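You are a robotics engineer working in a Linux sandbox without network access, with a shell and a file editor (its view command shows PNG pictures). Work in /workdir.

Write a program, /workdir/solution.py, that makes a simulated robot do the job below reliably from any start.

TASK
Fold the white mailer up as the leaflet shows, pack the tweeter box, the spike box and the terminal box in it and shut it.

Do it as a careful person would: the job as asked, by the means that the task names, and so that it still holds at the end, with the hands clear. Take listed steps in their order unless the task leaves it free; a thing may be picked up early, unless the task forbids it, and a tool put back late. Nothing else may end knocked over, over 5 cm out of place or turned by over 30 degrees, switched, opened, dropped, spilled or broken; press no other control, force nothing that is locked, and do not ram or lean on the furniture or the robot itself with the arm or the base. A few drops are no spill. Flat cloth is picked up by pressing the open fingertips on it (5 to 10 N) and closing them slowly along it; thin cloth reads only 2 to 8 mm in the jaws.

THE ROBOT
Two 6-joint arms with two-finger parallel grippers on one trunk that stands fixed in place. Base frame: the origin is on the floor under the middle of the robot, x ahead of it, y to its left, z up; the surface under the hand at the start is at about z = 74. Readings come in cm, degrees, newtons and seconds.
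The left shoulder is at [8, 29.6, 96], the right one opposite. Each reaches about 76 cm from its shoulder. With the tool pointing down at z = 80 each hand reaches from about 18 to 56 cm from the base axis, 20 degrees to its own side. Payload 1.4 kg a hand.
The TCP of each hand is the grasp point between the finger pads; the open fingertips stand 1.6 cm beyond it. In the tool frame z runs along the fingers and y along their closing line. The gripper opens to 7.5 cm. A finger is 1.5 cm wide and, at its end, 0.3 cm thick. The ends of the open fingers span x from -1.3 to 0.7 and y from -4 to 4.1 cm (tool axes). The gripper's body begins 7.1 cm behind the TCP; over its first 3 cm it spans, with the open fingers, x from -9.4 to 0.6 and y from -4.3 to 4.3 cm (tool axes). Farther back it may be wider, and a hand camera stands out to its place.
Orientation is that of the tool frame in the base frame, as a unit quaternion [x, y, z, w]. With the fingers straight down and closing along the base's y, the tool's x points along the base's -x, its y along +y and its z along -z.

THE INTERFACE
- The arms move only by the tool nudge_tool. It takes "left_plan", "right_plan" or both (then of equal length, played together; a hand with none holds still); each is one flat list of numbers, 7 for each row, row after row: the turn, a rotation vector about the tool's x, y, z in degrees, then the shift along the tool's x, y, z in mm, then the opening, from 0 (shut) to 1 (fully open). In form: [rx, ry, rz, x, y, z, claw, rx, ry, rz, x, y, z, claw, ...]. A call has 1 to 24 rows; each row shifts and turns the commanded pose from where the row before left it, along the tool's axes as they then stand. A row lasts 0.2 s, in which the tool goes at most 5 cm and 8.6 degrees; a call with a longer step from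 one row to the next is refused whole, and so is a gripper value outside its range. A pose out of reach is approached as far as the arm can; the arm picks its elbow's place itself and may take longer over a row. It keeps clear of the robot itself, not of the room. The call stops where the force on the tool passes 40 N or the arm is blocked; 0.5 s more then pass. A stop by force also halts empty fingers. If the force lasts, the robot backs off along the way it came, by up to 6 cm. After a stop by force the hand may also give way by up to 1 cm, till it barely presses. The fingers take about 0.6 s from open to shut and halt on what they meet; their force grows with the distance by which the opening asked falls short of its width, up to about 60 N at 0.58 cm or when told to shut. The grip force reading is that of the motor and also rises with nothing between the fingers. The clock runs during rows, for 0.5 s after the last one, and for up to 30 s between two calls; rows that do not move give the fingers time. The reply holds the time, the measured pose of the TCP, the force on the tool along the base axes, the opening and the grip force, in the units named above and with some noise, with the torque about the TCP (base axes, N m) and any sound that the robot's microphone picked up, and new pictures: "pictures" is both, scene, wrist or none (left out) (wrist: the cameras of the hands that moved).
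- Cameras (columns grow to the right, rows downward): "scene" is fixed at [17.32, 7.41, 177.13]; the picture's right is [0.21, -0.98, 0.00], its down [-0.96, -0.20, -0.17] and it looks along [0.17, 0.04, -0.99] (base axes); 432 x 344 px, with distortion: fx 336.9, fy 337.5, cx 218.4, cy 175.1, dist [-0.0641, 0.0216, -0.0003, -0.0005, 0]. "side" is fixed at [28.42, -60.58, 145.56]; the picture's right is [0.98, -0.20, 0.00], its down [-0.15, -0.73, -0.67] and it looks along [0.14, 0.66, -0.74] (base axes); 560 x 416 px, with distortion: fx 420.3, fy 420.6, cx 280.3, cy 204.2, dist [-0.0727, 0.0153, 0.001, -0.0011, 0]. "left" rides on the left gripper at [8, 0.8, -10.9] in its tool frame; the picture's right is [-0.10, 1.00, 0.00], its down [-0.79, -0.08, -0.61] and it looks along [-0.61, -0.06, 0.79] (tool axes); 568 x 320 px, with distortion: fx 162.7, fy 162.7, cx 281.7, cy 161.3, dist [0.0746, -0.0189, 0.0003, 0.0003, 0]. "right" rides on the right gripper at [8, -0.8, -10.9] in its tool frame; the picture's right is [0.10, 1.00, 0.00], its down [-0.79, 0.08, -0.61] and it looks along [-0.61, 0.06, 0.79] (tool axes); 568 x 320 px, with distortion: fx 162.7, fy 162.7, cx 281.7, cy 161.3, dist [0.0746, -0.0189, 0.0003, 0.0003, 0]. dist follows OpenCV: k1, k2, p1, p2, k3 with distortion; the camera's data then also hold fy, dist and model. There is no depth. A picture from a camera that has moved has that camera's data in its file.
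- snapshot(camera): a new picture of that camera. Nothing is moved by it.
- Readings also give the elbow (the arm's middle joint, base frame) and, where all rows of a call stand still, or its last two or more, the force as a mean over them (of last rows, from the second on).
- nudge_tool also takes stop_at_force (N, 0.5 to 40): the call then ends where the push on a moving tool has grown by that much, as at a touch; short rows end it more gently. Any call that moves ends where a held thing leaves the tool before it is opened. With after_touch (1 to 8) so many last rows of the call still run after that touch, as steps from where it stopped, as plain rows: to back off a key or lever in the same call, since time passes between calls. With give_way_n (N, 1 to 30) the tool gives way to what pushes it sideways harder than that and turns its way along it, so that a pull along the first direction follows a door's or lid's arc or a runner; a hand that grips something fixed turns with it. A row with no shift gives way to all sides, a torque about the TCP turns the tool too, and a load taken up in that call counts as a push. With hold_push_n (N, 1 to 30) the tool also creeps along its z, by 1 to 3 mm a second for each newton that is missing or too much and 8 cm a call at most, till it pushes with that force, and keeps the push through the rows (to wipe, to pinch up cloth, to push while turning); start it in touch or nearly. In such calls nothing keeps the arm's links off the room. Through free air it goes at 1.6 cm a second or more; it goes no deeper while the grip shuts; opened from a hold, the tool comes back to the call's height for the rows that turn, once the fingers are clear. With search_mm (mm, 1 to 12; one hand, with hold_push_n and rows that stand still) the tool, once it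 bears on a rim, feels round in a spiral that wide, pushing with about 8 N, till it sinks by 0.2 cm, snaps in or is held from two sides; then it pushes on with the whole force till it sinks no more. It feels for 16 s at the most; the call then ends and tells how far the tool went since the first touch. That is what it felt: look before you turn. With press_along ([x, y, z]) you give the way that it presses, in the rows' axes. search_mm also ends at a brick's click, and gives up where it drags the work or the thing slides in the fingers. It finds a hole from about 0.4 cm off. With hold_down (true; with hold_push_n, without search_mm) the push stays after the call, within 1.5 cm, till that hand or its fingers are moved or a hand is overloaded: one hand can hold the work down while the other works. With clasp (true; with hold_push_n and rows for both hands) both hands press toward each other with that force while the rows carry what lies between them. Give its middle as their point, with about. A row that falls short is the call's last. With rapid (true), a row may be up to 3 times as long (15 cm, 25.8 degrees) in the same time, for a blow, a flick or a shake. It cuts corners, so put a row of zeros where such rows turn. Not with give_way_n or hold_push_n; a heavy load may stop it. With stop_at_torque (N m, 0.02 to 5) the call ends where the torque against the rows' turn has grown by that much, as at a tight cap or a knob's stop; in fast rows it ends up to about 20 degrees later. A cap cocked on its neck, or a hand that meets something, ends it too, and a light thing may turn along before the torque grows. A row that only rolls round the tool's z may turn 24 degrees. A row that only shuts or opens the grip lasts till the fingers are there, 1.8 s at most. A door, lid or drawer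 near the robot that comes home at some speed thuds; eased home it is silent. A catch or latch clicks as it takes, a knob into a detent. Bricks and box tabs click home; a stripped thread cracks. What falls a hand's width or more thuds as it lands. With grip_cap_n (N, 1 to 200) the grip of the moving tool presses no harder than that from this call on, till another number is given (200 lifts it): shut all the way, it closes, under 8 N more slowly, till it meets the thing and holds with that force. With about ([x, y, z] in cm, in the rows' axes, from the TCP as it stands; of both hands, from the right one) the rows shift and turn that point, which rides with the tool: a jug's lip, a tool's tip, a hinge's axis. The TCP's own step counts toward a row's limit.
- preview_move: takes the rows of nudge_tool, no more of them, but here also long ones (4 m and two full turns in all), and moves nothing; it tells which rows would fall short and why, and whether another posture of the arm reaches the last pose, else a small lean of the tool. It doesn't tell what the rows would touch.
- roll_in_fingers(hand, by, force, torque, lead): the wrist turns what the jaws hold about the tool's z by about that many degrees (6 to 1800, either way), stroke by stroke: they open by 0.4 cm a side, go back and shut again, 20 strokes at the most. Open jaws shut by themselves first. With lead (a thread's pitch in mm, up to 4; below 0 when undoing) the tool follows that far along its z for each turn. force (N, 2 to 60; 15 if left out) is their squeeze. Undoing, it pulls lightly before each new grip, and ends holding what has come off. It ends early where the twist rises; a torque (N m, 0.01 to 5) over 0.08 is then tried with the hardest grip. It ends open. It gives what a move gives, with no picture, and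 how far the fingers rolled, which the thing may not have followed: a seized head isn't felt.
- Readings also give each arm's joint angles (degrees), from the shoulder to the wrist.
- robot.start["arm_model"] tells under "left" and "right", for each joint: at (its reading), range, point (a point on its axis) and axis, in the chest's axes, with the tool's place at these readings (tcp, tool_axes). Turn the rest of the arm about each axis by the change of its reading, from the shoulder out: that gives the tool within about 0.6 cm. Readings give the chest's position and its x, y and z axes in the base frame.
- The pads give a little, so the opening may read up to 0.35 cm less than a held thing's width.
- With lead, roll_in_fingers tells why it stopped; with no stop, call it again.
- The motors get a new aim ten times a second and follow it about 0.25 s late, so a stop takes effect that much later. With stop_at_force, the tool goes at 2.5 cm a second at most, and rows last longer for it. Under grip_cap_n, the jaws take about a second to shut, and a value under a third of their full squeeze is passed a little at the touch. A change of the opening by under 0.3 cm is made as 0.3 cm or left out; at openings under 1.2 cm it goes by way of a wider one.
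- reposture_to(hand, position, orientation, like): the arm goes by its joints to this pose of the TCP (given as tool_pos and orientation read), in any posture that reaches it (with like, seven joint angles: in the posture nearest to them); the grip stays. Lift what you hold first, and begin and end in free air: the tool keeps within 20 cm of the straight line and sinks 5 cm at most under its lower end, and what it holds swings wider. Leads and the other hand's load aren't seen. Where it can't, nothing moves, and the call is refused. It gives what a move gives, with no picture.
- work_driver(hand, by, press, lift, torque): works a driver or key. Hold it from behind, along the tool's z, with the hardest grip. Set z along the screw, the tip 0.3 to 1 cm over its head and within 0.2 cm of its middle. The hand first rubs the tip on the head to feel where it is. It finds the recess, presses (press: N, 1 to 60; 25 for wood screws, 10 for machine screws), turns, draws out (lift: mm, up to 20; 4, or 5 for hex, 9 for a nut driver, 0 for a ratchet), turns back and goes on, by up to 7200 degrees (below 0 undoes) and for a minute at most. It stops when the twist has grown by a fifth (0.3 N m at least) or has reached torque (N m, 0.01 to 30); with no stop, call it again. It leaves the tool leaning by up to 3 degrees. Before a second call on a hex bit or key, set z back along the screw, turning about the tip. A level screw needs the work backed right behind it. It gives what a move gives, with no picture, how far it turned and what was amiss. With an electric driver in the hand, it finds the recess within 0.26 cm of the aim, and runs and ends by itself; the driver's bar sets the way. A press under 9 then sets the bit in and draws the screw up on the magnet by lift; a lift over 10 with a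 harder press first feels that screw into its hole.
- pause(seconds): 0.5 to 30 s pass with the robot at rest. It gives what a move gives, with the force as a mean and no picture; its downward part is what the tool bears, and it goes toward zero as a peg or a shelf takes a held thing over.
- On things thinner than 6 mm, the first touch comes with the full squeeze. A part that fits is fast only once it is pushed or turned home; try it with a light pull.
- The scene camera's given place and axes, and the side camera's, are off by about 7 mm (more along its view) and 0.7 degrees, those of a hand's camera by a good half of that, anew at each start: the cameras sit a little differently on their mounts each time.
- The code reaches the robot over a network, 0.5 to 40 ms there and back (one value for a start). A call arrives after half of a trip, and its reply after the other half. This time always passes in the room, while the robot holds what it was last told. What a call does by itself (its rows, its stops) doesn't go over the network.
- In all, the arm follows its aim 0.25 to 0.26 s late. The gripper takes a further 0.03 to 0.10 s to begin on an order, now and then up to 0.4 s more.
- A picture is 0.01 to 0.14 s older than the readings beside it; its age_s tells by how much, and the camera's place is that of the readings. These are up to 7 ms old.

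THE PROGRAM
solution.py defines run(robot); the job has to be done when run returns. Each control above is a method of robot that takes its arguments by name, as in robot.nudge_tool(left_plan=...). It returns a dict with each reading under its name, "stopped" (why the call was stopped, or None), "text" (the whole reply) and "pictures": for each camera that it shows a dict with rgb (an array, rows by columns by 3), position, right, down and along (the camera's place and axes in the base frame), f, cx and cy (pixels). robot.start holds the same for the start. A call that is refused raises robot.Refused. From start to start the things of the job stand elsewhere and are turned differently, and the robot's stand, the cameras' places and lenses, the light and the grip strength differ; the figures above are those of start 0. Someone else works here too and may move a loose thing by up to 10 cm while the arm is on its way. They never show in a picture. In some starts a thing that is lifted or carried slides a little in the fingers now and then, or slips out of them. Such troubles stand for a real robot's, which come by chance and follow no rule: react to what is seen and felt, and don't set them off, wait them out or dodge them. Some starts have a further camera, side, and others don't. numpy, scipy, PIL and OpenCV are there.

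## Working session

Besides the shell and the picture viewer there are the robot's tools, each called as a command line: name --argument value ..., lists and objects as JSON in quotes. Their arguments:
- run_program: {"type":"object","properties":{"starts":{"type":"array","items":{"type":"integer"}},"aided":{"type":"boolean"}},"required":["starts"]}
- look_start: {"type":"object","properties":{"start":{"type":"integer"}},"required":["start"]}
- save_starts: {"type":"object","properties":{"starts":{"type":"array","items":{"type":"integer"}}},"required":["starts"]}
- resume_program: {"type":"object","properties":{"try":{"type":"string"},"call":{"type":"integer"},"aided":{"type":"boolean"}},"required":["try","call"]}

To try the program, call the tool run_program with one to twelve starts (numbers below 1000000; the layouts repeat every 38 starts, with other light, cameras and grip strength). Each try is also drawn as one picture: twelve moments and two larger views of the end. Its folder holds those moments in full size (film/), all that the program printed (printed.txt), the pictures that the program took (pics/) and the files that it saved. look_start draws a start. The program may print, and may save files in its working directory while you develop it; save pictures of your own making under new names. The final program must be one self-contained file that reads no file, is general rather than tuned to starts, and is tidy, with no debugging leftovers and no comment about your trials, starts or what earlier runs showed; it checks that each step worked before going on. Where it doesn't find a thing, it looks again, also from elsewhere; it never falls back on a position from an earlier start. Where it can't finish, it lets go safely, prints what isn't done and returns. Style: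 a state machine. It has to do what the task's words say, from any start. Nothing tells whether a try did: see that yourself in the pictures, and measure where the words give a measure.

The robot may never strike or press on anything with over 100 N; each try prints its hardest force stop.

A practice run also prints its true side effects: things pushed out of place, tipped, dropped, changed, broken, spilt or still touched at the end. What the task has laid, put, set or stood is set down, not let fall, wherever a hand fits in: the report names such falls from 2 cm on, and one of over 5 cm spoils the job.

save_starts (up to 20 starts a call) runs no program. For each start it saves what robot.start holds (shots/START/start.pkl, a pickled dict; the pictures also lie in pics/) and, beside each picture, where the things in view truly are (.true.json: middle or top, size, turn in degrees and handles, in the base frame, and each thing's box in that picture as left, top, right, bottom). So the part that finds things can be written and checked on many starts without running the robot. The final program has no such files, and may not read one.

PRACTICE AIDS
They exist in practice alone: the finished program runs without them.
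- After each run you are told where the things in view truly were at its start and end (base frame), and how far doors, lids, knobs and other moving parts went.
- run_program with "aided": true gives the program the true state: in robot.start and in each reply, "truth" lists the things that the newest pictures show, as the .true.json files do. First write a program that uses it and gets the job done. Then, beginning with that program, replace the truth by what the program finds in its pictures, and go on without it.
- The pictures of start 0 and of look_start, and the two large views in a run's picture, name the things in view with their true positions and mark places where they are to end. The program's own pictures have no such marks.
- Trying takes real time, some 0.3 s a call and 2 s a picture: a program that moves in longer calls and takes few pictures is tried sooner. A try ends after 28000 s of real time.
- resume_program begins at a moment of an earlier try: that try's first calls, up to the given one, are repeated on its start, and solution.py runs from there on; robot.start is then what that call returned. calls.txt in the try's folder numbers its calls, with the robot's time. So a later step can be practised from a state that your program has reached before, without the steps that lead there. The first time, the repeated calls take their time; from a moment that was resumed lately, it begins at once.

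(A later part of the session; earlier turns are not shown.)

resume_program --try "052_start28" --call 66 --aided true

```text
start 28: the program ran to its end; ended at 211 s after 62 calls; force stops 1, the hardest at 40 N; side effects: mailer left dust is still touched; picture: runs/053_start28/film.png
truly, at the start (base frame, cm): white mailer middle [35.5, 1.8, 74.1], turned -90.0 degrees; tweeter box middle [50.2, 34.7, 74.9], turned 11.0 degrees; white mailer inside top [35.9, 1.8, 74.3], turned -90.0 degrees; spike box middle [58.6, -23.6, 74.8], turned 80.0 degrees; terminal box middle [41.7, -29.9, 74.8], turned 43.0 degrees; white mailer left outer wall middle [35.4, 15.8, 74.1], turned to -0.0 degrees (shut 90.0, open 0.0); white mailer left front ear middle [26.0, 14.4, 74.1], turned to -0.0 degrees (shut 90.0, open 0.0); white mailer left wall top middle [35.4, 19.8, 74.1], turned to 0.0 degrees (shut 90.0, open 0.0); red lead middle [36.4, -63.0, 74.3]; white mailer front wall middle [25.9, 1.8, 74.1], turned to -0.0 degrees (shut 90.0, open 0.0); white mailer left back ear middle [44.8, 14.5, 74.1], turned to 0.0 degrees (shut 90.0, open 0.0); white mailer left inner wall middle [35.4, 23.7, 74.1], turned to 0.0 degrees (shut 90.0, open 0.0); white mailer back wall middle [45.0, 1.8, 74.1], turned to -0.0 degrees (shut 90.0, open 0.0); red plug middle [48.8, -60.6, 74.7], turned -90.0 degrees; red plug middle [48.8, -65.4, 74.7], turned -90.0 degrees; white mailer right front ear middle [26.1, -10.9, 74.1], turned to -0.0 degrees (shut 90.0, open 0.0)
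truly, at the end (base frame, cm): white mailer middle [35.6, -3.4, 74.2], turned -86.0 degrees; tweeter box middle [50.2, 34.7, 74.9], turned 11.0 degrees; white mailer inside top [36.0, -3.4, 74.3], turned -86.0 degrees; spike box middle [58.6, -23.6, 74.8], turned 80.0 degrees; terminal box middle [39.1, -32.7, 74.8], turned 69.0 degrees; white mailer left wall top middle [34.2, 14.5, 74.2], turned to 0.1 degrees (shut 90.0, open 0.0); white mailer left inner wall middle [34.0, 18.5, 74.2], turned to 0.1 degrees (shut 90.0, open 0.0); white mailer back wall middle [42.0, -2.9, 77.8], turned to 81.7 degrees (shut 90.0, open 0.0); white mailer front wall middle [29.1, -3.9, 77.8], turned to 79.2 degrees (shut 90.0, open 0.0); white mailer left back ear middle [39.9, 9.3, 77.9], turned to 26.2 degrees (shut 90.0, open 0.0); white mailer left outer wall middle [34.6, 10.6, 74.2], turned to -0.3 degrees (shut 90.0, open 0.0); white mailer right outer wall middle [36.7, -17.4, 74.2], turned to 0.3 degrees (shut 90.0, open 0.0); white mailer right front ear middle [29.8, -16.5, 77.5], turned to -5.7 degrees (shut 90.0, open 0.0); white mailer right back ear middle [44.5, -14.8, 77.4], turned to -38.0 degrees (shut 90.0, open 0.0); white mailer left front ear middle [30.9, 6.6, 78.2], turned to 81.7 degrees (shut 90.0, open 0.0); white mailer left lid wing middle [42.8, 8.3, 87.4], turned to 43.2 degrees (shut 90.0, open 0.0)
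truly, parts that move: white mailer left outer wall turns from 90 (shut) to 0 (open) degrees: -0 at the start, -0.3 to 0.6 on the way, -0.3 at the end; white mailer left front ear turns from 90 (shut) to 0 (open) degrees: -0 at the start, -21.7 to 146.1 on the way, 81.7 at the end; white mailer left wall top turns from 90 (shut) to 0 (open) degrees: 0 at the start, -0.2 to 0.1 on the way, 0.1 at the end; white mailer front wall turns from 90 (shut) to 0 (open) degrees: -0 at the start, -0 to 146.2 on the way, 79.2 at the end; white mailer left back ear turns from 90 (shut) to 0 (open) degrees: 0 at the start, -72 to 26.2 on the way, 26.2 at the end; white mailer left inner wall turns from 90 (shut) to 0 (open) degrees: 0 at the start, 0 to 0.2 on the way, 0.1 at the end; white mailer back wall turns from 90 (shut) to 0 (open) degrees: -0 at the start, -0 to 159.5 on the way, 81.7 at the end; white mailer right front ear turns from 90 (shut) to 0 (open) degrees: -0 at the start, -21.7 to -0 on the way, -5.7 at the end
#73 t=136 over 154 r 6.0 [-0.05 -2.5  14.1 ] back=82 front=146 LbackE=-38 LfrontE=-22 lid=-19 RfrontE=-22 tuck=-1 d [0.  1.1] 1 
#75 t=139 front front=85 LfrontE=-7 RbackE=-38 RfrontE=-7 d [0.1 1.4] 1 
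  grip l tip [-5.   -5.54  5.02] aim [-5.1  -5.87  4.35] F [-0.1  1.   3.2] g 0.25
#83 t=151 B back=80 LbackE=-29 d [ 0.8 -0.3] -0 
  hold r tip [ 5.75 -1.06  0.54] aim [ 8.07 -5.22 -3.95] F [ 2.2  1.8 19.9] g 0.0
#93 t=171 [-14.44  -5.69   2.07] [ 0.3 -1.   0.6] back=81 LfrontE=8 d [-0.  0.] 0 
#95 t=172 [-13.5   -3.26   2.19] [-1.4 -1.9  0.9] front=90 LfrontE=39 d [-0.  0.] 0 
#97 t=173 [-10.29  -1.84   2.22] [-1.1 -1.3  1.8] front=86 LfrontE=90 d [-0.  0.] 0 
#99 t=175 [-7.32 -2.74  2.18] [-1.2  1.2  0.7] front=79 LfrontE=133 d [-0.  0.] 0 
#101 t=176 [-6.56 -3.55  2.14] [-4.8  2.6  5.8] front=75 LfrontE=146 d [-0.  0.] 0 
#104 t=181 ear LfrontE=82 d [-0.  0.] 0 
#109 t=186 [-14.11   6.8    1.98] [0.3 2.2 3.9] back=84 LbackE=-1 d [-0.1 -0.2] 1 
#111 t=187 [-13.63   4.14   2.  ] [-3.3  3.3  3. ] LbackE=9 d [-0.1 -1. ] 6 
#113 t=188 [-10.98   3.21   2.02] [-4.6  3.  -0.3] back=92 LbackE=16 d [ 0.  -1.5] 9 
#115 t=190 [-7.67  4.15  2.48] [-1.8 -1.1  0.8] back=95 LbackE=19 d [ 0.1 -1.5] 9 
#117 t=191 [-7.23  4.95  2.17] [-5.2 -0.7 -0.6] back=92 LbackE=13 Lwing=-6 lid=-23 d [ 0.1 -1.5] 9 
#120 t=196 ear back=87 LbackE=4 Lwing=-1 d [-0.  -1.8] 10 
  in [ 2.12  0.22 -0.01] [-5.7 -2.6  2.8]
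  >>126 stopped in row 13 (right hand): the force on the tool passed its limit at 40 N (the readings are from after the stop); the commanded pose is now the measured one
  pried 44.5 r 6.01 [-0.1 -0.4 -0.2]
#128 t=210 rel back=82 front=79 LbackE=26 Lwing=43 RfrontE=-6 d [ 2.6 -1.1] 4
```

```bash
cd /workdir; ls; ls exp src tmp | head -120; wc -l src/*.py exp/*.py; cat mx.sh
```

```text
__pycache__
exp
mk.sh
mock.py
mont.py
mx.sh
pics
pr.sh
runs
shots
solution.py
src
start0
tl.py
tmp
exp:
base.py
base2.py
dev.py
drag.py
e1.py
e10.py
e2.py
e3.py
e4.py
e5.py
e6.py
e7.py
e8.py
e9.py
f1.py
f2.py
f3.py
f4.py
f5.py
f6.py
f7.py
f8.py
f9.py
g1.py
g2.py
g3.py
g4.py
g5.py
g6.py
g7.py
g8.py
h.py
h1.py
k1.py
lib.py
p1.py

src:
calib.py
kin.py
mailer.py
rig.py

tmp:
a.png
avg.py
b.png
cal.py
cal2.py
cal28.pkl
cal3.py
cal4.py
ck_A.pkl
ck_H.pkl
gap.py
grip.py
kfit.py
lg.py
log.pkl
m0.png
m12.png
m24.png
m36.png
mock
probe.py
rect.py
ref.npy
x28.pkl
   70 src/calib.py
  153 src/kin.py
   60 src/mailer.py
  200 src/rig.py
   57 exp/base.py
   68 exp/base2.py
   88 exp/dev.py
   33 exp/drag.py
   25 exp/e1.py
   13 exp/e10.py
   12 exp/e2.py
   18 exp/e3.py
   21 exp/e4.py
   16 exp/e5.py
   19 exp/e6.py
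   21 exp/e7.py
   29 exp/e8.py
   11 exp/e9.py
    6 exp/f1.py
   18 exp/f2.py
   25 exp/f3.py
   21 exp/f4.py
   13 exp/f5.py
   23 exp/f6.py
   21 exp/f7.py
    8 exp/f8.py
   18 exp/f9.py
   20 exp/g1.py
   19 exp/g2.py
   43 exp/g3.py
   30 exp/g4.py
   24 exp/g5.py
   30 exp/g6.py
   28 exp/g7.py
   16 exp/g8.py
   73 exp/h.py
    7 exp/h1.py
    9 exp/k1.py
   39 exp/lib.py
   36 exp/p1.py
 1441 total
#!/bin/bash
cd /workdir; ./mk.sh src/kin.py src/calib.py src/mailer.py src/rig.py exp/dev.py $(for f in ${1//,/ }; do echo exp/$f.py; done); python3 mock.py ${2:-28} 2>&1 | grep -a '!!\|Error\|line \|mock done\|spots'
```

```bash
cd /workdir; cat src/mailer.py src/rig.py
```

```text
CARD = 0.3
SIDES = {"left": -1, "right": 1}


def blank_panels():
    """The flat blank, in cm about the middle of its base, y toward the lid: parent, hinge point, way out, outline."""
    def across(half, y0, y1):
        return [(-half, y0), (half, y0), (half, y1), (-half, y1)]

    tuck = [(8.7, 24.66), (8.7, 29.0), (8.45, 30.05), (7.5, 31.03), (6.4, 31.3)]
    panels = {
        "base": (None, None, None, across(10.33, -5.9, 5.9)),
        "front": ("base", (0, -5.9), -Y, across(9.99, -13.15, -5.9)),
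        "back": ("base", (0, 5.9), Y, across(9.99, 5.9, 13.22)),
        "lid": ("back", (0, 13.22), Y, across(9.22, 13.22, 24.66)),
        "tuck": ("lid", (0, 24.66), Y, tuck + [(-x, y) for x, y in tuck[::-1]]),
    }
    ear = [(9.99, 6.15), (15.35, 6.15), (15.35, 11.35), (12.8, 12.8), (9.99, 12.95)]
    right = {
        "front ear": ("front", (9.99, -9.6), [(x, -y) for x, y in ear[::-1]]),
        "back ear": ("back", (9.99, 9.6), ear),
        "outer": ("base", (10.33, 0), [(10.33, -6.02), (17.63, -6.02), (17.63, 6.02), (10.33, 6.02)]),
        "top": ("outer", (17.63, 0), [(17.63, -6.02), (18.31, -5.6), (18.31, 5.6), (17.63, 6.02)]),
        "inner": ("top", (18.31, 0), [(18.31, -5.6), (25.3, -5.3), (25.3, 5.3), (18.31, 5.6)]),
        "wing": ("lid", (9.22, 18.8), [(9.22, 13.5), (10.9, 13.96), (12.2, 14.6), (13.55, 15.8), (15.5, 18.3),
                                      (15.5, 21.7), (9.22, 23.95)]),
    }
    for side, s in SIDES.items():
        for name, (parent, (px, py), outline) in right.items():
            parent = f"{side} {parent}" if parent in right else parent
            panels[f"{side} {name}"] = (parent, (s * px, py), s * X, [(s * x, y) for x, y in outline[::s]])
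    return panels


PANELS = blank_panels()
OUTLINES = {name: np.array([(x, y, CARD / 2) for x, y in panel[3]]) for name, panel in PANELS.items()}
CORNERS = np.vstack(list(OUTLINES.values()))


def panel_frames(folds):
    """For fold angles (degrees, 0 flat), the motion that takes each panel from the flat blank to its place."""
    frames = {}
    for name, (parent, point, out, _) in PANELS.items():
        if parent is None:
            frames[name] = np.eye(4)
        elif folds.get(name):
            frames[name] = frames[parent] @ hinge((*point, CARD / 2), np.cross(out, Z), folds[name])
        else:
            frames[name] = frames[parent]
    return frames


def depth_inside(outline, points):
    """How far points lie inside a convex outline (below 0 outside)."""
    a = outline[:, :2]
    edge = np.roll(a, -1, 0) - a
    inward = np.c_[-edge[:, 1], edge[:, 0]] / np.linalg.norm(edge, axis=1)[:, None]
    return (np.asarray(points)[..., :2] @ inward.T - (a * inward).sum(1)).min(-1)


JAWS = 7.5
TIP = 1.6


class Trouble(Exception):
    """A step that did not work."""


def aimed(z, x):
    """Tool orientation with the fingers along z and the camera's side toward x."""
    z = unit(z)
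    x = unit(np.asarray(x, float) - z * (z @ np.asarray(x, float)))
    return np.column_stack([x, np.cross(z, x), z])


def tip_at(point, R, corner=(0.0, 0.0)):
    """Tool pose that puts a point of the fingers' end (x, y in the tool) at a place."""
    return frame(R, np.asarray(point, float) - R @ [corner[0], corner[1], TIP])


def standing(point, R):
    """Tool pose in which the shut fingers stand on a level surface at a place."""
    return tip_at(point, R, (0.6 if R[2, 0] < -0.02 else -0.8 if R[2, 0] > 0.02 else 0.0,
                             -0.3 * np.clip(R[2, 1] / 0.02, -1, 1)))


def shifted(T, x=0.0, y=0.0, z=0.0):
    return frame(T[:3, :3], T[:3, 3] + [x, y, z])


def leaning(toward, degrees):
    """Direction of fingers that point down and, by so many degrees, toward a level direction."""
    return unit(toward) * math.sin(math.radians(degrees)) - Z * math.cos(math.radians(degrees))


class Arm:
    def __init__(self, name, start, chest):
        self.name = name
        self.kin = Kinematics(start["arm_model"][name], chest)
        self.errors = ArmErrors(self.kin)
        self.note(start)
        self.aim = self.reading
        self.claw = min(1.0, self.opening / JAWS)

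    def note(self, reply):
        if self.name + "_tool_pos" in reply:
            self.reading = frame(Rot.from_quat(reply[self.name + "_orientation"]).as_matrix(), reply[self.name + "_tool_pos"])
            self.force = np.array(reply[self.name + "_force"], float)
            self.opening = reply[self.name + "_opening"]

    def margin(self, T):
        return self.kin.solve(T)[1]

    def body_clearance(self, T):
        """How far hand and wrist keep from the robot's plate and from the arm's own foot."""
        centres, radii = (a[:self.kin.HAND + 6] for a in self.kin.spheres(T))
        foot = self.kin.points[0]
        plate = np.maximum(centres[:, 0] - foot[0] - 10.0, centres[:, 2] - foot[2] + 5.0)
        return (np.minimum(plate, np.linalg.norm((centres - foot)[:, :2], axis=1) - 7.0) - radii).min()

    def outward(self, point):
        """The level direction from the arm's foot to a place."""
        return unit((np.asarray(point, float) - self.kin.points[0]) * [1, 1, 0])


class Rig:
    """Moves the arms. Poses are true ones, given in the frame `self.work`; a number in a way sets the opening (cm)."""
    ROWS = 24

    def __init__(self, robot):
        self.robot = robot
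        chest = frame(np.array(robot.start["chest axes"], float).T, robot.start["chest position"])
        self.arms = {hand: Arm(hand, robot.start, chest) for hand in HANDS}
        self.work = np.eye(4)

    def call(self, control, **arguments):
        reply = getattr(self.robot, control)(**arguments)
        for arm in self.arms.values():
            arm.note(reply)
        return reply

    def pose(self, hand):
        arm = self.arms[hand]
        return inverse(self.work) @ arm.errors.true(arm.reading)

    def aim(self, hand):
        arm = self.arms[hand]
        return inverse(self.work) @ arm.errors.true(arm.aim)

    def tip(self, hand):
        return apply(self.pose(hand), [0, 0, TIP])

    def force(self, hand):
        return self.work[:3, :3].T @ self.arms[hand].force

    def as_read(self, hand, T):
        return self.arms[hand].errors.read(self.work @ T)

    def pushing(self, hand, T, force, corner=(0.0, 0.0)):
        """The aim that makes the fingers' end push with a force (N) while the tool stays at T."""
        T = self.work @ T
        aim = self.arms[hand].kin.loaded(T, self.work[:3, :3] @ force, apply(T, [*corner, TIP]))
        return inverse(self.work) @ aim

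    def arms_gap(self, left, right):
        (a, ra), (b, rb) = (self.arms[hand].kin.spheres(self.work @ T) for hand, T in zip(HANDS, (left, right)))
        return (np.linalg.norm(a[:, None] - b, axis=2) - ra[:, None] - rb).min()

    def rows(self, hand, way, step, swing):
        """Cuts a way into rows of aim and claw. A pair of pose and opening changes both together."""
        arm = self.arms[hand]
        T, claw, out = arm.aim, arm.claw, []
        for item in way if isinstance(way, list) else [way]:
            goal, opening = item if isinstance(item, tuple) else (item, None) if np.ndim(item) else (None, item)
            T1 = T if goal is None else self.as_read(hand, goal)
            claw1 = claw if opening is None else min(1.0, max(0.0, opening / JAWS))
            distance, angle = gap(T, T1)
            n = max(1, math.ceil(distance / step), math.ceil(angle / swing))
            out += [(blend(T, T1, k / n), claw + (claw1 - claw) * k / n) for k in range(1, n + 1)]
            T, claw = T1, claw1
        return out

    def play(self, plans, **options):
        """Sends rows; the reply of the last call comes back."""
        count = max(len(plan) for plan in plans.values())
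        for first in range(0, count, self.ROWS):
            arguments = dict(options)
            for hand, plan in plans.items():
                arm, numbers = self.arms[hand], []
                for k in range(first, min(count, first + self.ROWS)):
                    T, arm.claw = plan[min(k, len(plan) - 1)]
                    D = inverse(arm.aim) @ T
                    numbers += [*np.degrees(rotvec(D[:3, :3])), *(10 * D[:3, 3]), arm.claw]
                    arm.aim = T
                arguments[hand + "_plan"] = [float(v) for v in numbers]
            reply = self.call("nudge_tool", **arguments)
            for hand, arm in self.arms.items():
                if reply["stopped"] or f"{hand} hand out of reach" in reply["text"]:
                    arm.aim = arm.reading
            if reply["stopped"]:
                break
        return reply

    def move(self, ways, step=3.0, swing=7.0, **options):
        return self.play({hand: self.rows(hand, way, step, swing) for hand, way in ways.items()}, **options)

    def swing_rows(self, hand, goals, opening):
        """Rows through free air that go evenly in the joints from pose to pose."""
        arm = self.arms[hand]
        T, fine = arm.aim, []
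        for goal in goals:
            T1 = self.as_read(hand, goal)
            q0, q1 = arm.kin.solve(T)[0], arm.kin.solve(T1)[0]
            rest0, rest1 = inverse(arm.kin.forward(q0)) @ T, inverse(arm.kin.forward(q1)) @ T1
            n = max(2, math.ceil(np.abs(q1 - q0).max() / 1.5))
            for k in range(1, n + 1):
                P = arm.kin.forward(q0 + (q1 - q0) * k / n) @ blend(rest0, rest1, k / n)
                P[2, 3] = max(P[2, 3], T[2, 3] + (T1[2, 3] - T[2, 3]) * k / n - 0.5)
                fine.append(P)
            T = T1
        poses, last = [], arm.aim
        for P, following in zip(fine, fine[1:]):
            distance, angle = gap(last, following)
            if distance > 4.2 or angle > 8.4:
                poses.append(P)
                last = P
        claw = arm.claw if opening is None else min(1.0, opening / JAWS)
        return [(P, claw) for P in poses + [T]]

    def travel(self, goals, opening=None):
        """Takes the hands through free air by way of the given poses."""
        for hand in goals:
            arm = self.arms[hand]
            if gap(arm.aim, arm.reading)[0] > 1.2:
                arm.aim = frame(arm.aim[:3, :3], arm.reading[:3, 3])
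        reply = self.play({hand: self.swing_rows(hand, way if isinstance(way, list) else [way], opening)
                           for hand, way in goals.items()})
        if reply["stopped"]:
            raise Trouble("an arm met something on its way")
        return reply

    def settle(self, hand, T, tries=2, within=0.1, axes=(1, 1, 1)):
        """Makes up for what the soft arm falls short of a place."""
        for _ in range(tries):
            miss = (T[:3, 3] - self.pose(hand)[:3, 3]) * axes
            if np.linalg.norm(miss) < within:
                break
            self.move({hand: shifted(self.aim(hand), *miss)})

    def touch(self, hand, depth, force=4.0):
        """Lowers a hand till it meets something; tells whether it did."""
        reply = self.move({hand: shifted(self.aim(hand), z=-depth)}, step=0.2, stop_at_force=force)
        return bool(reply["stopped"])

    def hold_down(self, hand, force):
        down = self.pose(hand)[:3, :3].T @ -Z
        arm = self.arms[hand]
        self.play({hand: [(arm.aim, arm.claw)] * 8}, hold_push_n=force, hold_down=True, press_along=[float(v) for v in down])
```

```bash
cd /workdir; cat exp/dev.py exp/lib.py exp/h.py exp/h1.py
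```

```text
import pickle, os, sys, re, json
np.set_printoptions(precision=2, suppress=True, linewidth=170)
SHORT = lambda n: n[13:].replace(' wall top', ' top').replace('lid wing', 'wing').replace(' wall', '').replace(' flap', '')
class DevRig(Rig):
    n = 0; truth = (); t = 0
    def call(s, control, **a):
        r = Rig.call(s, control, **a); s.n += 1; s.t = r.get('time_s', s.t)
        if r.get('truth'): s.truth = r['truth']
        if not MOCK and 'left_torque' in r:
            with open('log.pkl', 'ab') as f: pickle.dump(dict(n=s.n, work=s.work, claws={h: A.claw for h, A in s.arms.items()}, control=control, opts={k: v for k, v in a.items() if not k.endswith('_plan')}, stopped=r['stopped'], **{h: (A.aim, A.reading, A.force, np.array(r[h + '_torque']), h + '_plan' in a) for h, A in s.arms.items()}), f)
        for l in r['text'].split('\n'):
            if not re.match(r'(time_s|stops so|chest|(left|right)(_| joints allow))', l) and 'as much as was asked' not in l and control == 'nudge_tool': print('  >>%d' % s.n, l[:200])
        return r
    def play(s, plans, **o):
        for h, p in plans.items():
            m = min((s.arms[h].margin(T), k) for k, (T, g) in enumerate(p))
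            if m[0] < 0: print('  !! margin', h, m, s.arms[h].kin.solve(p[m[1]][0])[0]); assert m[0] > -3
        if MOCK:
            n = max(len(p) for p in plans.values()); W = inverse(s.work)
            P = {h: [plans[h][min(k, len(plans[h]) - 1)][0] if h in plans else s.arms[h].aim for k in range(n)] for h in HANDS}
            m = min(s.arms_gap(W @ a, W @ b) for a, b in zip(P['left'], P['right']))
            if m < .5: print('  !! arms gap %.1f' % m, 'call', s.n + 1)
            for h in plans:
                m = min(s.arms[h].body_clearance(T) for T in P[h])
                if m < .5: print('  !! body %.1f' % m, h, 'call', s.n + 1)
        return Rig.play(s, plans, **o)
    def __getstate__(s): return {k: v for k, v in s.__dict__.items() if k != 'robot'}
    def show(s, tag, h): print(' ', tag, h[0], 'tip', s.tip(h), 'aim', apply(s.aim(h), [0, 0, TIP]), 'F', s.force(h).round(1), 'g', s.arms[h].opening)
    def see(s, tag='', cam='scene', relocate=False):
        r = s.call('snapshot', camera=cam); T = {SHORT(t['name']): t for t in s.truth if t['name'].startswith('white mailer')}
        old = getattr(s, 'shown', {}); s.folds = {n: t['now'] for n, t in T.items() if 'now' in t}; new = {n: a for n, a in s.folds.items() if abs(a - old.get(n, 0)) > .9}; s.shown = {**old, **new}
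        M = truth_pose(T); D = inverse(s.work) @ M
        print('#%d t=%.0f %s' % (s.n, s.t, tag), ' '.join('%s=%.0f' % (n.replace('left ', 'L').replace('right ', 'R').replace(' ear', 'E'), a) for n, a in sorted(new.items())), 'd', D[:2, 3].round(1), '%.0f' % math.degrees(math.atan2(D[1, 0], D[0, 0])), 'tilt %s' % T['']['tilt'] if T[''].get('tilt') else '')
        if relocate and not (MOCK and s.n > 1): s.work = M
        return s.folds
def truth_pose(T):
    A = [(0, 0)]; B = [T['']['centre'][:2]]
    for n in ('front', 'back', 'left outer', 'right outer'):
        if n in T: A.append(PANELS[n][1]); B.append(T[n]['pivot'][:2])
    A = np.array(A, float); B = np.array(B); a = A - A.mean(0); c = B - B.mean(0)
    th = np.degrees(np.arctan2((a[:, 0] * c[:, 1] - a[:, 1] * c[:, 0]).sum(), (a * c).sum())) if len(A) > 2 else T['']['yaw']
    R = turn(Z, th); return frame(R, np.r_[B.mean(0) - R[:2, :2] @ A.mean(0), 74])
def dev_rig(robot, st=28, name=None):
    if name:
        g = DevRig.__new__(DevRig); d = pickle.load(open(f'/workdir/tmp/ck_{name}.pkl', 'rb')); arms = d.pop('arms'); g.__dict__.update(d)
        s0 = pickle.load(open(f'/workdir/shots/{st}/start.pkl', 'rb')); g.robot = robot; g.arms = {}
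        for h in HANDS:
            g.arms[h] = Arm(h, s0, frame(None, [0, 0, 96])); x, rest = arms[h]; g.arms[h].errors.x = x; g.arms[h].__dict__.update(rest)
            if MOCK: robot.T[h] = g.arms[h].aim.copy(); robot.r.pop(h + '_tool_pos', 0)
        return g
    g = DevRig(robot)
    for h, x in pickle.load(open(f'/workdir/tmp/x{st}.pkl', 'rb')).items(): g.arms[h].errors.x = x
    return g
def checkpoint(g, name):
    d = g.__getstate__(); d['arms'] = {h: (a.errors.x, {k: v for k, v in a.__dict__.items() if k not in ('kin', 'errors')}) for h, a in g.arms.items()}
    pickle.dump(d, open(f'ck_{name}.pkl', 'wb')); print('CHECKPOINT', name, 'call', g.n)
def cs(a): return math.cos(math.radians(a)), math.sin(math.radians(a))
MOCK = 'mock' in sys.argv[0]
def resume_rig(robot, run, n, st=28):
    import glob
    g = dev_rig(robot, st, 'A'); f = open(glob.glob(f'/workdir/runs/{run}*/log.pkl')[0], 'rb')
    while True:
        try: e = pickle.load(f)
        except EOFError: break
        if e['n'] > n: break
        d = e
    g.n = n; g.work = d.get('work', g.work)
    for h, A in g.arms.items():
        A.aim, A.reading, A.force = d[h][:3]
        if d['stopped']: A.aim = A.reading
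        if not MOCK: A.note(robot.start)
        A.claw = d['claws'][h] if 'claws' in d else min(1, A.opening / JAWS)
        if MOCK: robot.T[h] = A.aim.copy()
    return g
def panel_gap(folds, centres, radii):
    out = {}
    for n, F in panel_frames(folds).items():
        p = apply(inverse(F), centres); d = np.hypot(np.maximum(0, -depth_inside(OUTLINES[n], p)), p[:, 2] - CARD / 2) - radii - CARD / 2
        out[n] = (d.min(), int(d.argmin()))
    return out
def check(g, tag, folds, hands=HANDS, T=None):
    if not MOCK: return
    for h in hands:
        c, r = g.arms[h].kin.spheres(g.work @ (g.aim(h) if T is None else T)); c = apply(inverse(g.work), c); r = r.copy(); r[:2] = -9
        bad = {n: '%.1f@%d' % v for n, v in panel_gap(folds, c, r).items() if v[0] < .3}
        if bad: print('  !! touch', tag, h, bad)
def outward(g, hand, point): return g.work[:3, :3].T @ g.arms[hand].outward(apply(g.work, [point[0], point[1], 0]))
def hold(g, hand, point, force=22, R=None, side=(0, 0, 0)):
    out = outward(g, hand, point)
    T = standing([*point, CARD], aimed(leaning(out, 11), -out) if R is None else R)
    g.travel({hand: shifted(T, z=4)}, 0)
    g.move({hand: shifted(T, z=.8)}, step=1.5); g.settle(hand, shifted(T, z=.8), 1, .3)
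    miss = g.aim(hand)[:3, 3] - g.pose(hand)[:3, 3]
    g.move({hand: [shifted(T, *miss * [1, 1, 0]), shifted(g.pushing(hand, T, -Z * force + side), *miss * [1, 1, 0])]}, step=.6); g.show('hold', hand)
def lift_off(g, hand, dz=6):
    P = g.pose(hand); g.move({hand: [P, shifted(P, z=dz)]}, step=2)
class Crease:
    def __init__(s, point, out, length): s.point = np.array([*point, CARD / 2]); s.out = np.array(out, float); s.length = length
    def along(s, a): return s.out * cs(a)[0] + Z * cs(a)[1]
    def ahead(s, a): return -s.out * cs(a)[1] + Z * cs(a)[0]
    def at(s, a, r, off=0): return s.point + s.along(a) * r + s.ahead(a) * off
def angle_of(c, p):
    v = p - c.point; return math.degrees(math.atan2(v[2], v @ c.out)), math.hypot(v[2], v @ c.out)
def pry(g, hand, c, x, press, lift, top, tilt=13, give=0, w=7.5, da=5, debug=False):
    R = lambda a: aimed(leaning(-c.out, tilt - give * a), x); corner = (0, np.sign(R(0)[:, 1] @ c.out) * w / 2)
    P = lambda a, more=0: tip_at(c.at(a, c.length + more, -.1), R(a), corner)
    g.travel({hand: shifted(P(0, 1.2), z=4)}, w)
    g.move({hand: shifted(P(0, 1.2), z=1)}, step=1.5); g.settle(hand, shifted(P(0, 1.2), z=1), 1, .2)
    miss = g.aim(hand)[:3, 3] - g.pose(hand)[:3, 3]; miss[2] = min(0, miss[2])
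    g.move({hand: [shifted(P(0, 1.2), *miss - Z * .5), shifted(g.pushing(hand, P(0, -.5), -c.out * max(press, 7) - Z * 2, corner), *miss)]}, step=.5)
    off = apply(g.pose(hand), [*corner, TIP]) - c.at(0, c.length, -.1)
    if MOCK: off *= 0
    print('  in', off, g.force(hand))
    way = [shifted(g.pushing(hand, P(a), -c.along(a) * press + c.ahead(a) * (min(1.2, a - 2) + lift * min(1, a / 16)), corner), *off) for a in np.arange(0, top + 1, da)]
    for W in way if debug else [way]:
        g.move({hand: W}, step=.7)
        a, r = angle_of(c, apply(g.pose(hand), [*corner, TIP]) - off)
        if debug: g.see('angle %.1f r %.2f %s' % (a, r, g.force(hand)), cam=hand)
    print('  pried %.1f r %.2f' % (a, r), g.force(hand))
    return off[2], a
def rolled(g, h, T, limit=114):
    q = g.arms[h].kin.solve(g.as_read(h, T))[0][5]; more = q - np.clip(q, -limit, limit)
    if not more: return T
    A, B = (T @ hinge([0, 0, TIP], Z, k * more) for k in (1, -1))
    return min(A, B, key=lambda T: abs(g.arms[h].kin.solve(g.as_read(h, T))[0][5]))
def level_pose(x, y, yaw): return frame(turn(Z, yaw), [x, y, 74.0])
OTHER = {'left': 'right', 'right': 'left'}; HAND = {-1: 'left', 1: 'right'}
def let_go(g, h, c, a, d=2):
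    here = g.pose(h); g.move({h: [here, shifted(here, *c.along(a) * d)]}, step=1.2)
def front_pry(g, n):
    k, h = HAND[n], HAND[-n]; c = Crease((3 * n, -5.9), -Y, 7.25)
    g.travel({h: standing([3 * n, -15, 6], aimed(-Z, n * X))}, 0)
    hold(g, k, (3 * n, 3.5), 27, aimed(leaning(-Y - .2 * n * X, 28), n * X), side=-Y * 5)
    dz, a = pry(g, h, c, n * X, 13, 3.2, 45); let_go(g, h, c, a, 1.5); lift_off(g, k, 4)
    return dz
def back_pry(g, n):
    h, k = HAND[n], HAND[-n]
    g.travel({h: standing([3 * n, 28, 10], aimed(-Z, n * X))})
    hold(g, k, (3 * n, -2.8), 25, aimed(leaning(Y, 38), n * X), side=Y * 4)
    c = Crease((3 * n, 12.6), Y, 18.7)
    dz, a = pry(g, h, c, n * X, 10, 1.1, 40, give=.5); let_go(g, h, c, a, 2.5); g.see('rel', cam=h)
    return dz
def back(g, n, dz, stage=0):
    h = HAND[n]; c = Crease((3 * n, 5.9), Y, 7.3)
    tilt = lambda a: np.interp(a, [0, 30, 60, 90, 160], [50, 64, 66, 55, 30])
    P = lambda a, r=5.5: shifted(tip_at(c.at(a, r, -.3), aimed(leaning(-Y, tilt(a)), n * X)), z=dz)
    W = lambda a: g.pushing(h, P(a), c.ahead(a) * np.interp(a, [60, 80, 130, 150, 160], [1.5, 3.5, 5, 18, 24]))
    Q = lambda y, z, t: shifted(tip_at([3 * n, y, z], aimed(leaning(-Y, t), n * X)), z=dz)
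    if stage < 1:
        g.move({h: [(P(8, 29), 0), P(2.5, 27), P(3, 23.5)]}, step=1.5)
        g.move({h: [P(a, 22.5) for a in range(10, 111, 10)] + [P(a, 21) for a in range(95, 49, -15)] + [Q(22, 8, 64), Q(17, 4, 66)]}, step=3.5)
        g.move({h: [Q(10.8, 2.7, 66), P(45, 5.2), P(58, 5.2)]}, step=1.5)
    g.move({h: [W(a) for a in range(70, 161, 10)]}, step=1.2); g.call('pause', seconds=4); g.see('at %.0f r %.1f %s' % (*angle_of(c, g.tip(h)), g.force(h)), cam='side')
    g.move({h: [P(a) for a in range(150, 69, -20)] + [shifted(P(70), y=7)]}, step=2); g.see('back', cam=h)
def front(g, n, dz, stage=0):
    k, h = HAND[n], HAND[-n]; c = Crease((3 * n, -5.9), -Y, 7.25); x = n * X
    tilt = lambda a: np.interp(a, [0, 90, 160], [52, 58, 42])
    P = lambda a, r=5.3: shifted(tip_at(c.at(a, r, -.3), aimed(leaning(Y, tilt(a)), x)), z=dz)
    W = lambda a: g.pushing(h, P(a), c.ahead(a) * np.interp(a, [130, 150, 160], [3.5, 16, 20]))
    if stage < 1:
        lift_off(g, h, 4)
        g.travel({h: [shifted(P(8, 9), z=4), P(8, 9)], k: [standing([10 * n, 20, 12], aimed(leaning(-Y, 50), x)), standing([14 * n, 16, 23], aimed(leaning(-x - Y, 35), x)), standing([14 * n, 3, 23], aimed(leaning(-x, 20), x)), standing([4 * n, .5, 14], aimed(-Z, x))]}, 0)
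        hold(g, k, (3 * n, 2.5), 20, aimed(leaning(-Y, 3), x), side=-Y * 3); g.see('held', cam=k)
    g.settle(h, P(8, 9), 1); g.move({h: P(9, 5.6)}, step=1.2)
    g.move({h: [W(a) for a in range(20, 141, 10)]}, step=1.2)
    here = g.pose(k); g.move({k: [here, shifted(here, z=6), shifted(here, y=1, z=16)]}, step=2.5)
    g.move({h: [W(150), W(162)]}, step=1); g.call('pause', seconds=3); g.see('over %.0f r %.1f %s' % (*angle_of(c, g.tip(h) - Z * dz), g.force(h)), cam='side')
    g.move({h: [P(a) for a in range(150, 69, -20)] + [shifted(P(70), y=-5)]}, step=2); g.see('front')
def swing(g, n):
    h, k, x = HAND[n], HAND[-n], n * X; G = tip_at([5 * n, -5.9, 5.0], aimed(leaning(-x, 15), x))
    g.travel({k: [standing([3 * n, -22, 12], aimed(leaning(Y, 30), x)), standing([6 * n, -26, 20], aimed(-Z, x))], h: [shifted(G, y=4, z=8), shifted(G, z=4)]}, 4.5)
    g.move({h: G}, step=1.5); g.settle(h, G, 1, .2); g.move({h: 0}); g.show('grip', h)
    M, goal = g.work, level_pose(37, 0, -90); A = g.aim(h)
    g.move({h: [inverse(M) @ blend(M, goal, (1 - cs(180 * s)[0]) / 2) @ A for s in np.linspace(0, 1, 21)[1:]]}, step=2.5, swing=8)
    g.work = goal; g.move({h: 4.5}); lift_off(g, h, 5); g.see('B', relocate=True)
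def hold_base(g, s, force=22, come=True):
    k = HAND[-s]; R = aimed(leaning(s * X, 20), -s * X)
    if come: g.travel({k: [standing([-s * 16, -3, 15], aimed(leaning(s * X, 10), -s * X - Y)), standing([-s * 6, 0, 11], R)]}, 0)
    hold(g, k, (-s * 6, 0), force, R, side=s * X * 3)
def ear(g, s, e, dz=0, top=155, debug=False):
    h = HAND[s]; hinge_at = np.array([s * 9.99, e * 6.0, 0]); z = 1.9
    along = lambda a: s * X * cs(a)[0] - e * Y * cs(a)[1]; ahead = lambda a: -s * X * cs(a)[1] - e * Y * cs(a)[0]
    R = aimed(leaning(-s * X, 45), Z); at = lambda p: rolled(g, h, tip_at(p + Z * (z + dz), R))
    P = lambda a: at(hinge_at + along(a) * 4.3 - ahead(a) * .4)
    S = at(np.array([s * 12.5, e * 12, 0]))
    g.travel({h: [shifted(S, x=s * 5.5, z=1.5)]}, 0); g.move({h: S}, step=2); g.settle(h, S, 1, .2, (0, 0, 1)); check(g, 'ear', dict(back=90, lid=-12, front=90), [h])
    miss = (g.aim(h)[2, 3] - g.pose(h)[2, 3]) * .5
    W = lambda a: shifted(g.pushing(h, P(a), ahead(a) * 2), z=miss)
    for A in ([range(-45, 1, 15), range(15, 46, 15), range(60, 91, 15), range(105, 136, 15), range(145, top + 1, 10)] if debug else [list(range(-45, top, 15)) + [top]]):
        g.move({h: [W(a) for a in A]}, step=1.2); check(g, 'ear', dict(back=90, lid=-12, front=90), [h])
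        if debug: g.see('%s %s' % (g.tip(h), g.force(h)), cam=h)
    g.call('pause', seconds=2)
    g.move({h: [P(a) for a in range(top - 20, 59, -25)] + [shifted(P(60), x=s * 6)]}, step=2); g.see('ear')
def side_pry(g, s):
    h = HAND[s]; c = Crease((s * 17.3, 0), s * X, 7.9)
    g.travel({h: standing([s * 24, 0, 8], aimed(leaning(-s * X, 13), -Y))})
    dz, a = pry(g, h, c, -Y, 8, 1.9, 45, give=.2); let_go(g, h, c, a); g.see('rel', cam=h)
    return dz
def run(robot):
    g = resume_rig(robot, '052', 66); n = -1
    front(g, n, .28, 1); swing(g, n)
    g.travel({'left': standing([-20, -10, 10], aimed(leaning(X, 30), -Y))}, 0)
    hold_base(g, -1)
    ear(g, -1, -1, debug=True); ear(g, -1, 1, debug=True)
    side_pry(g, -1)
```

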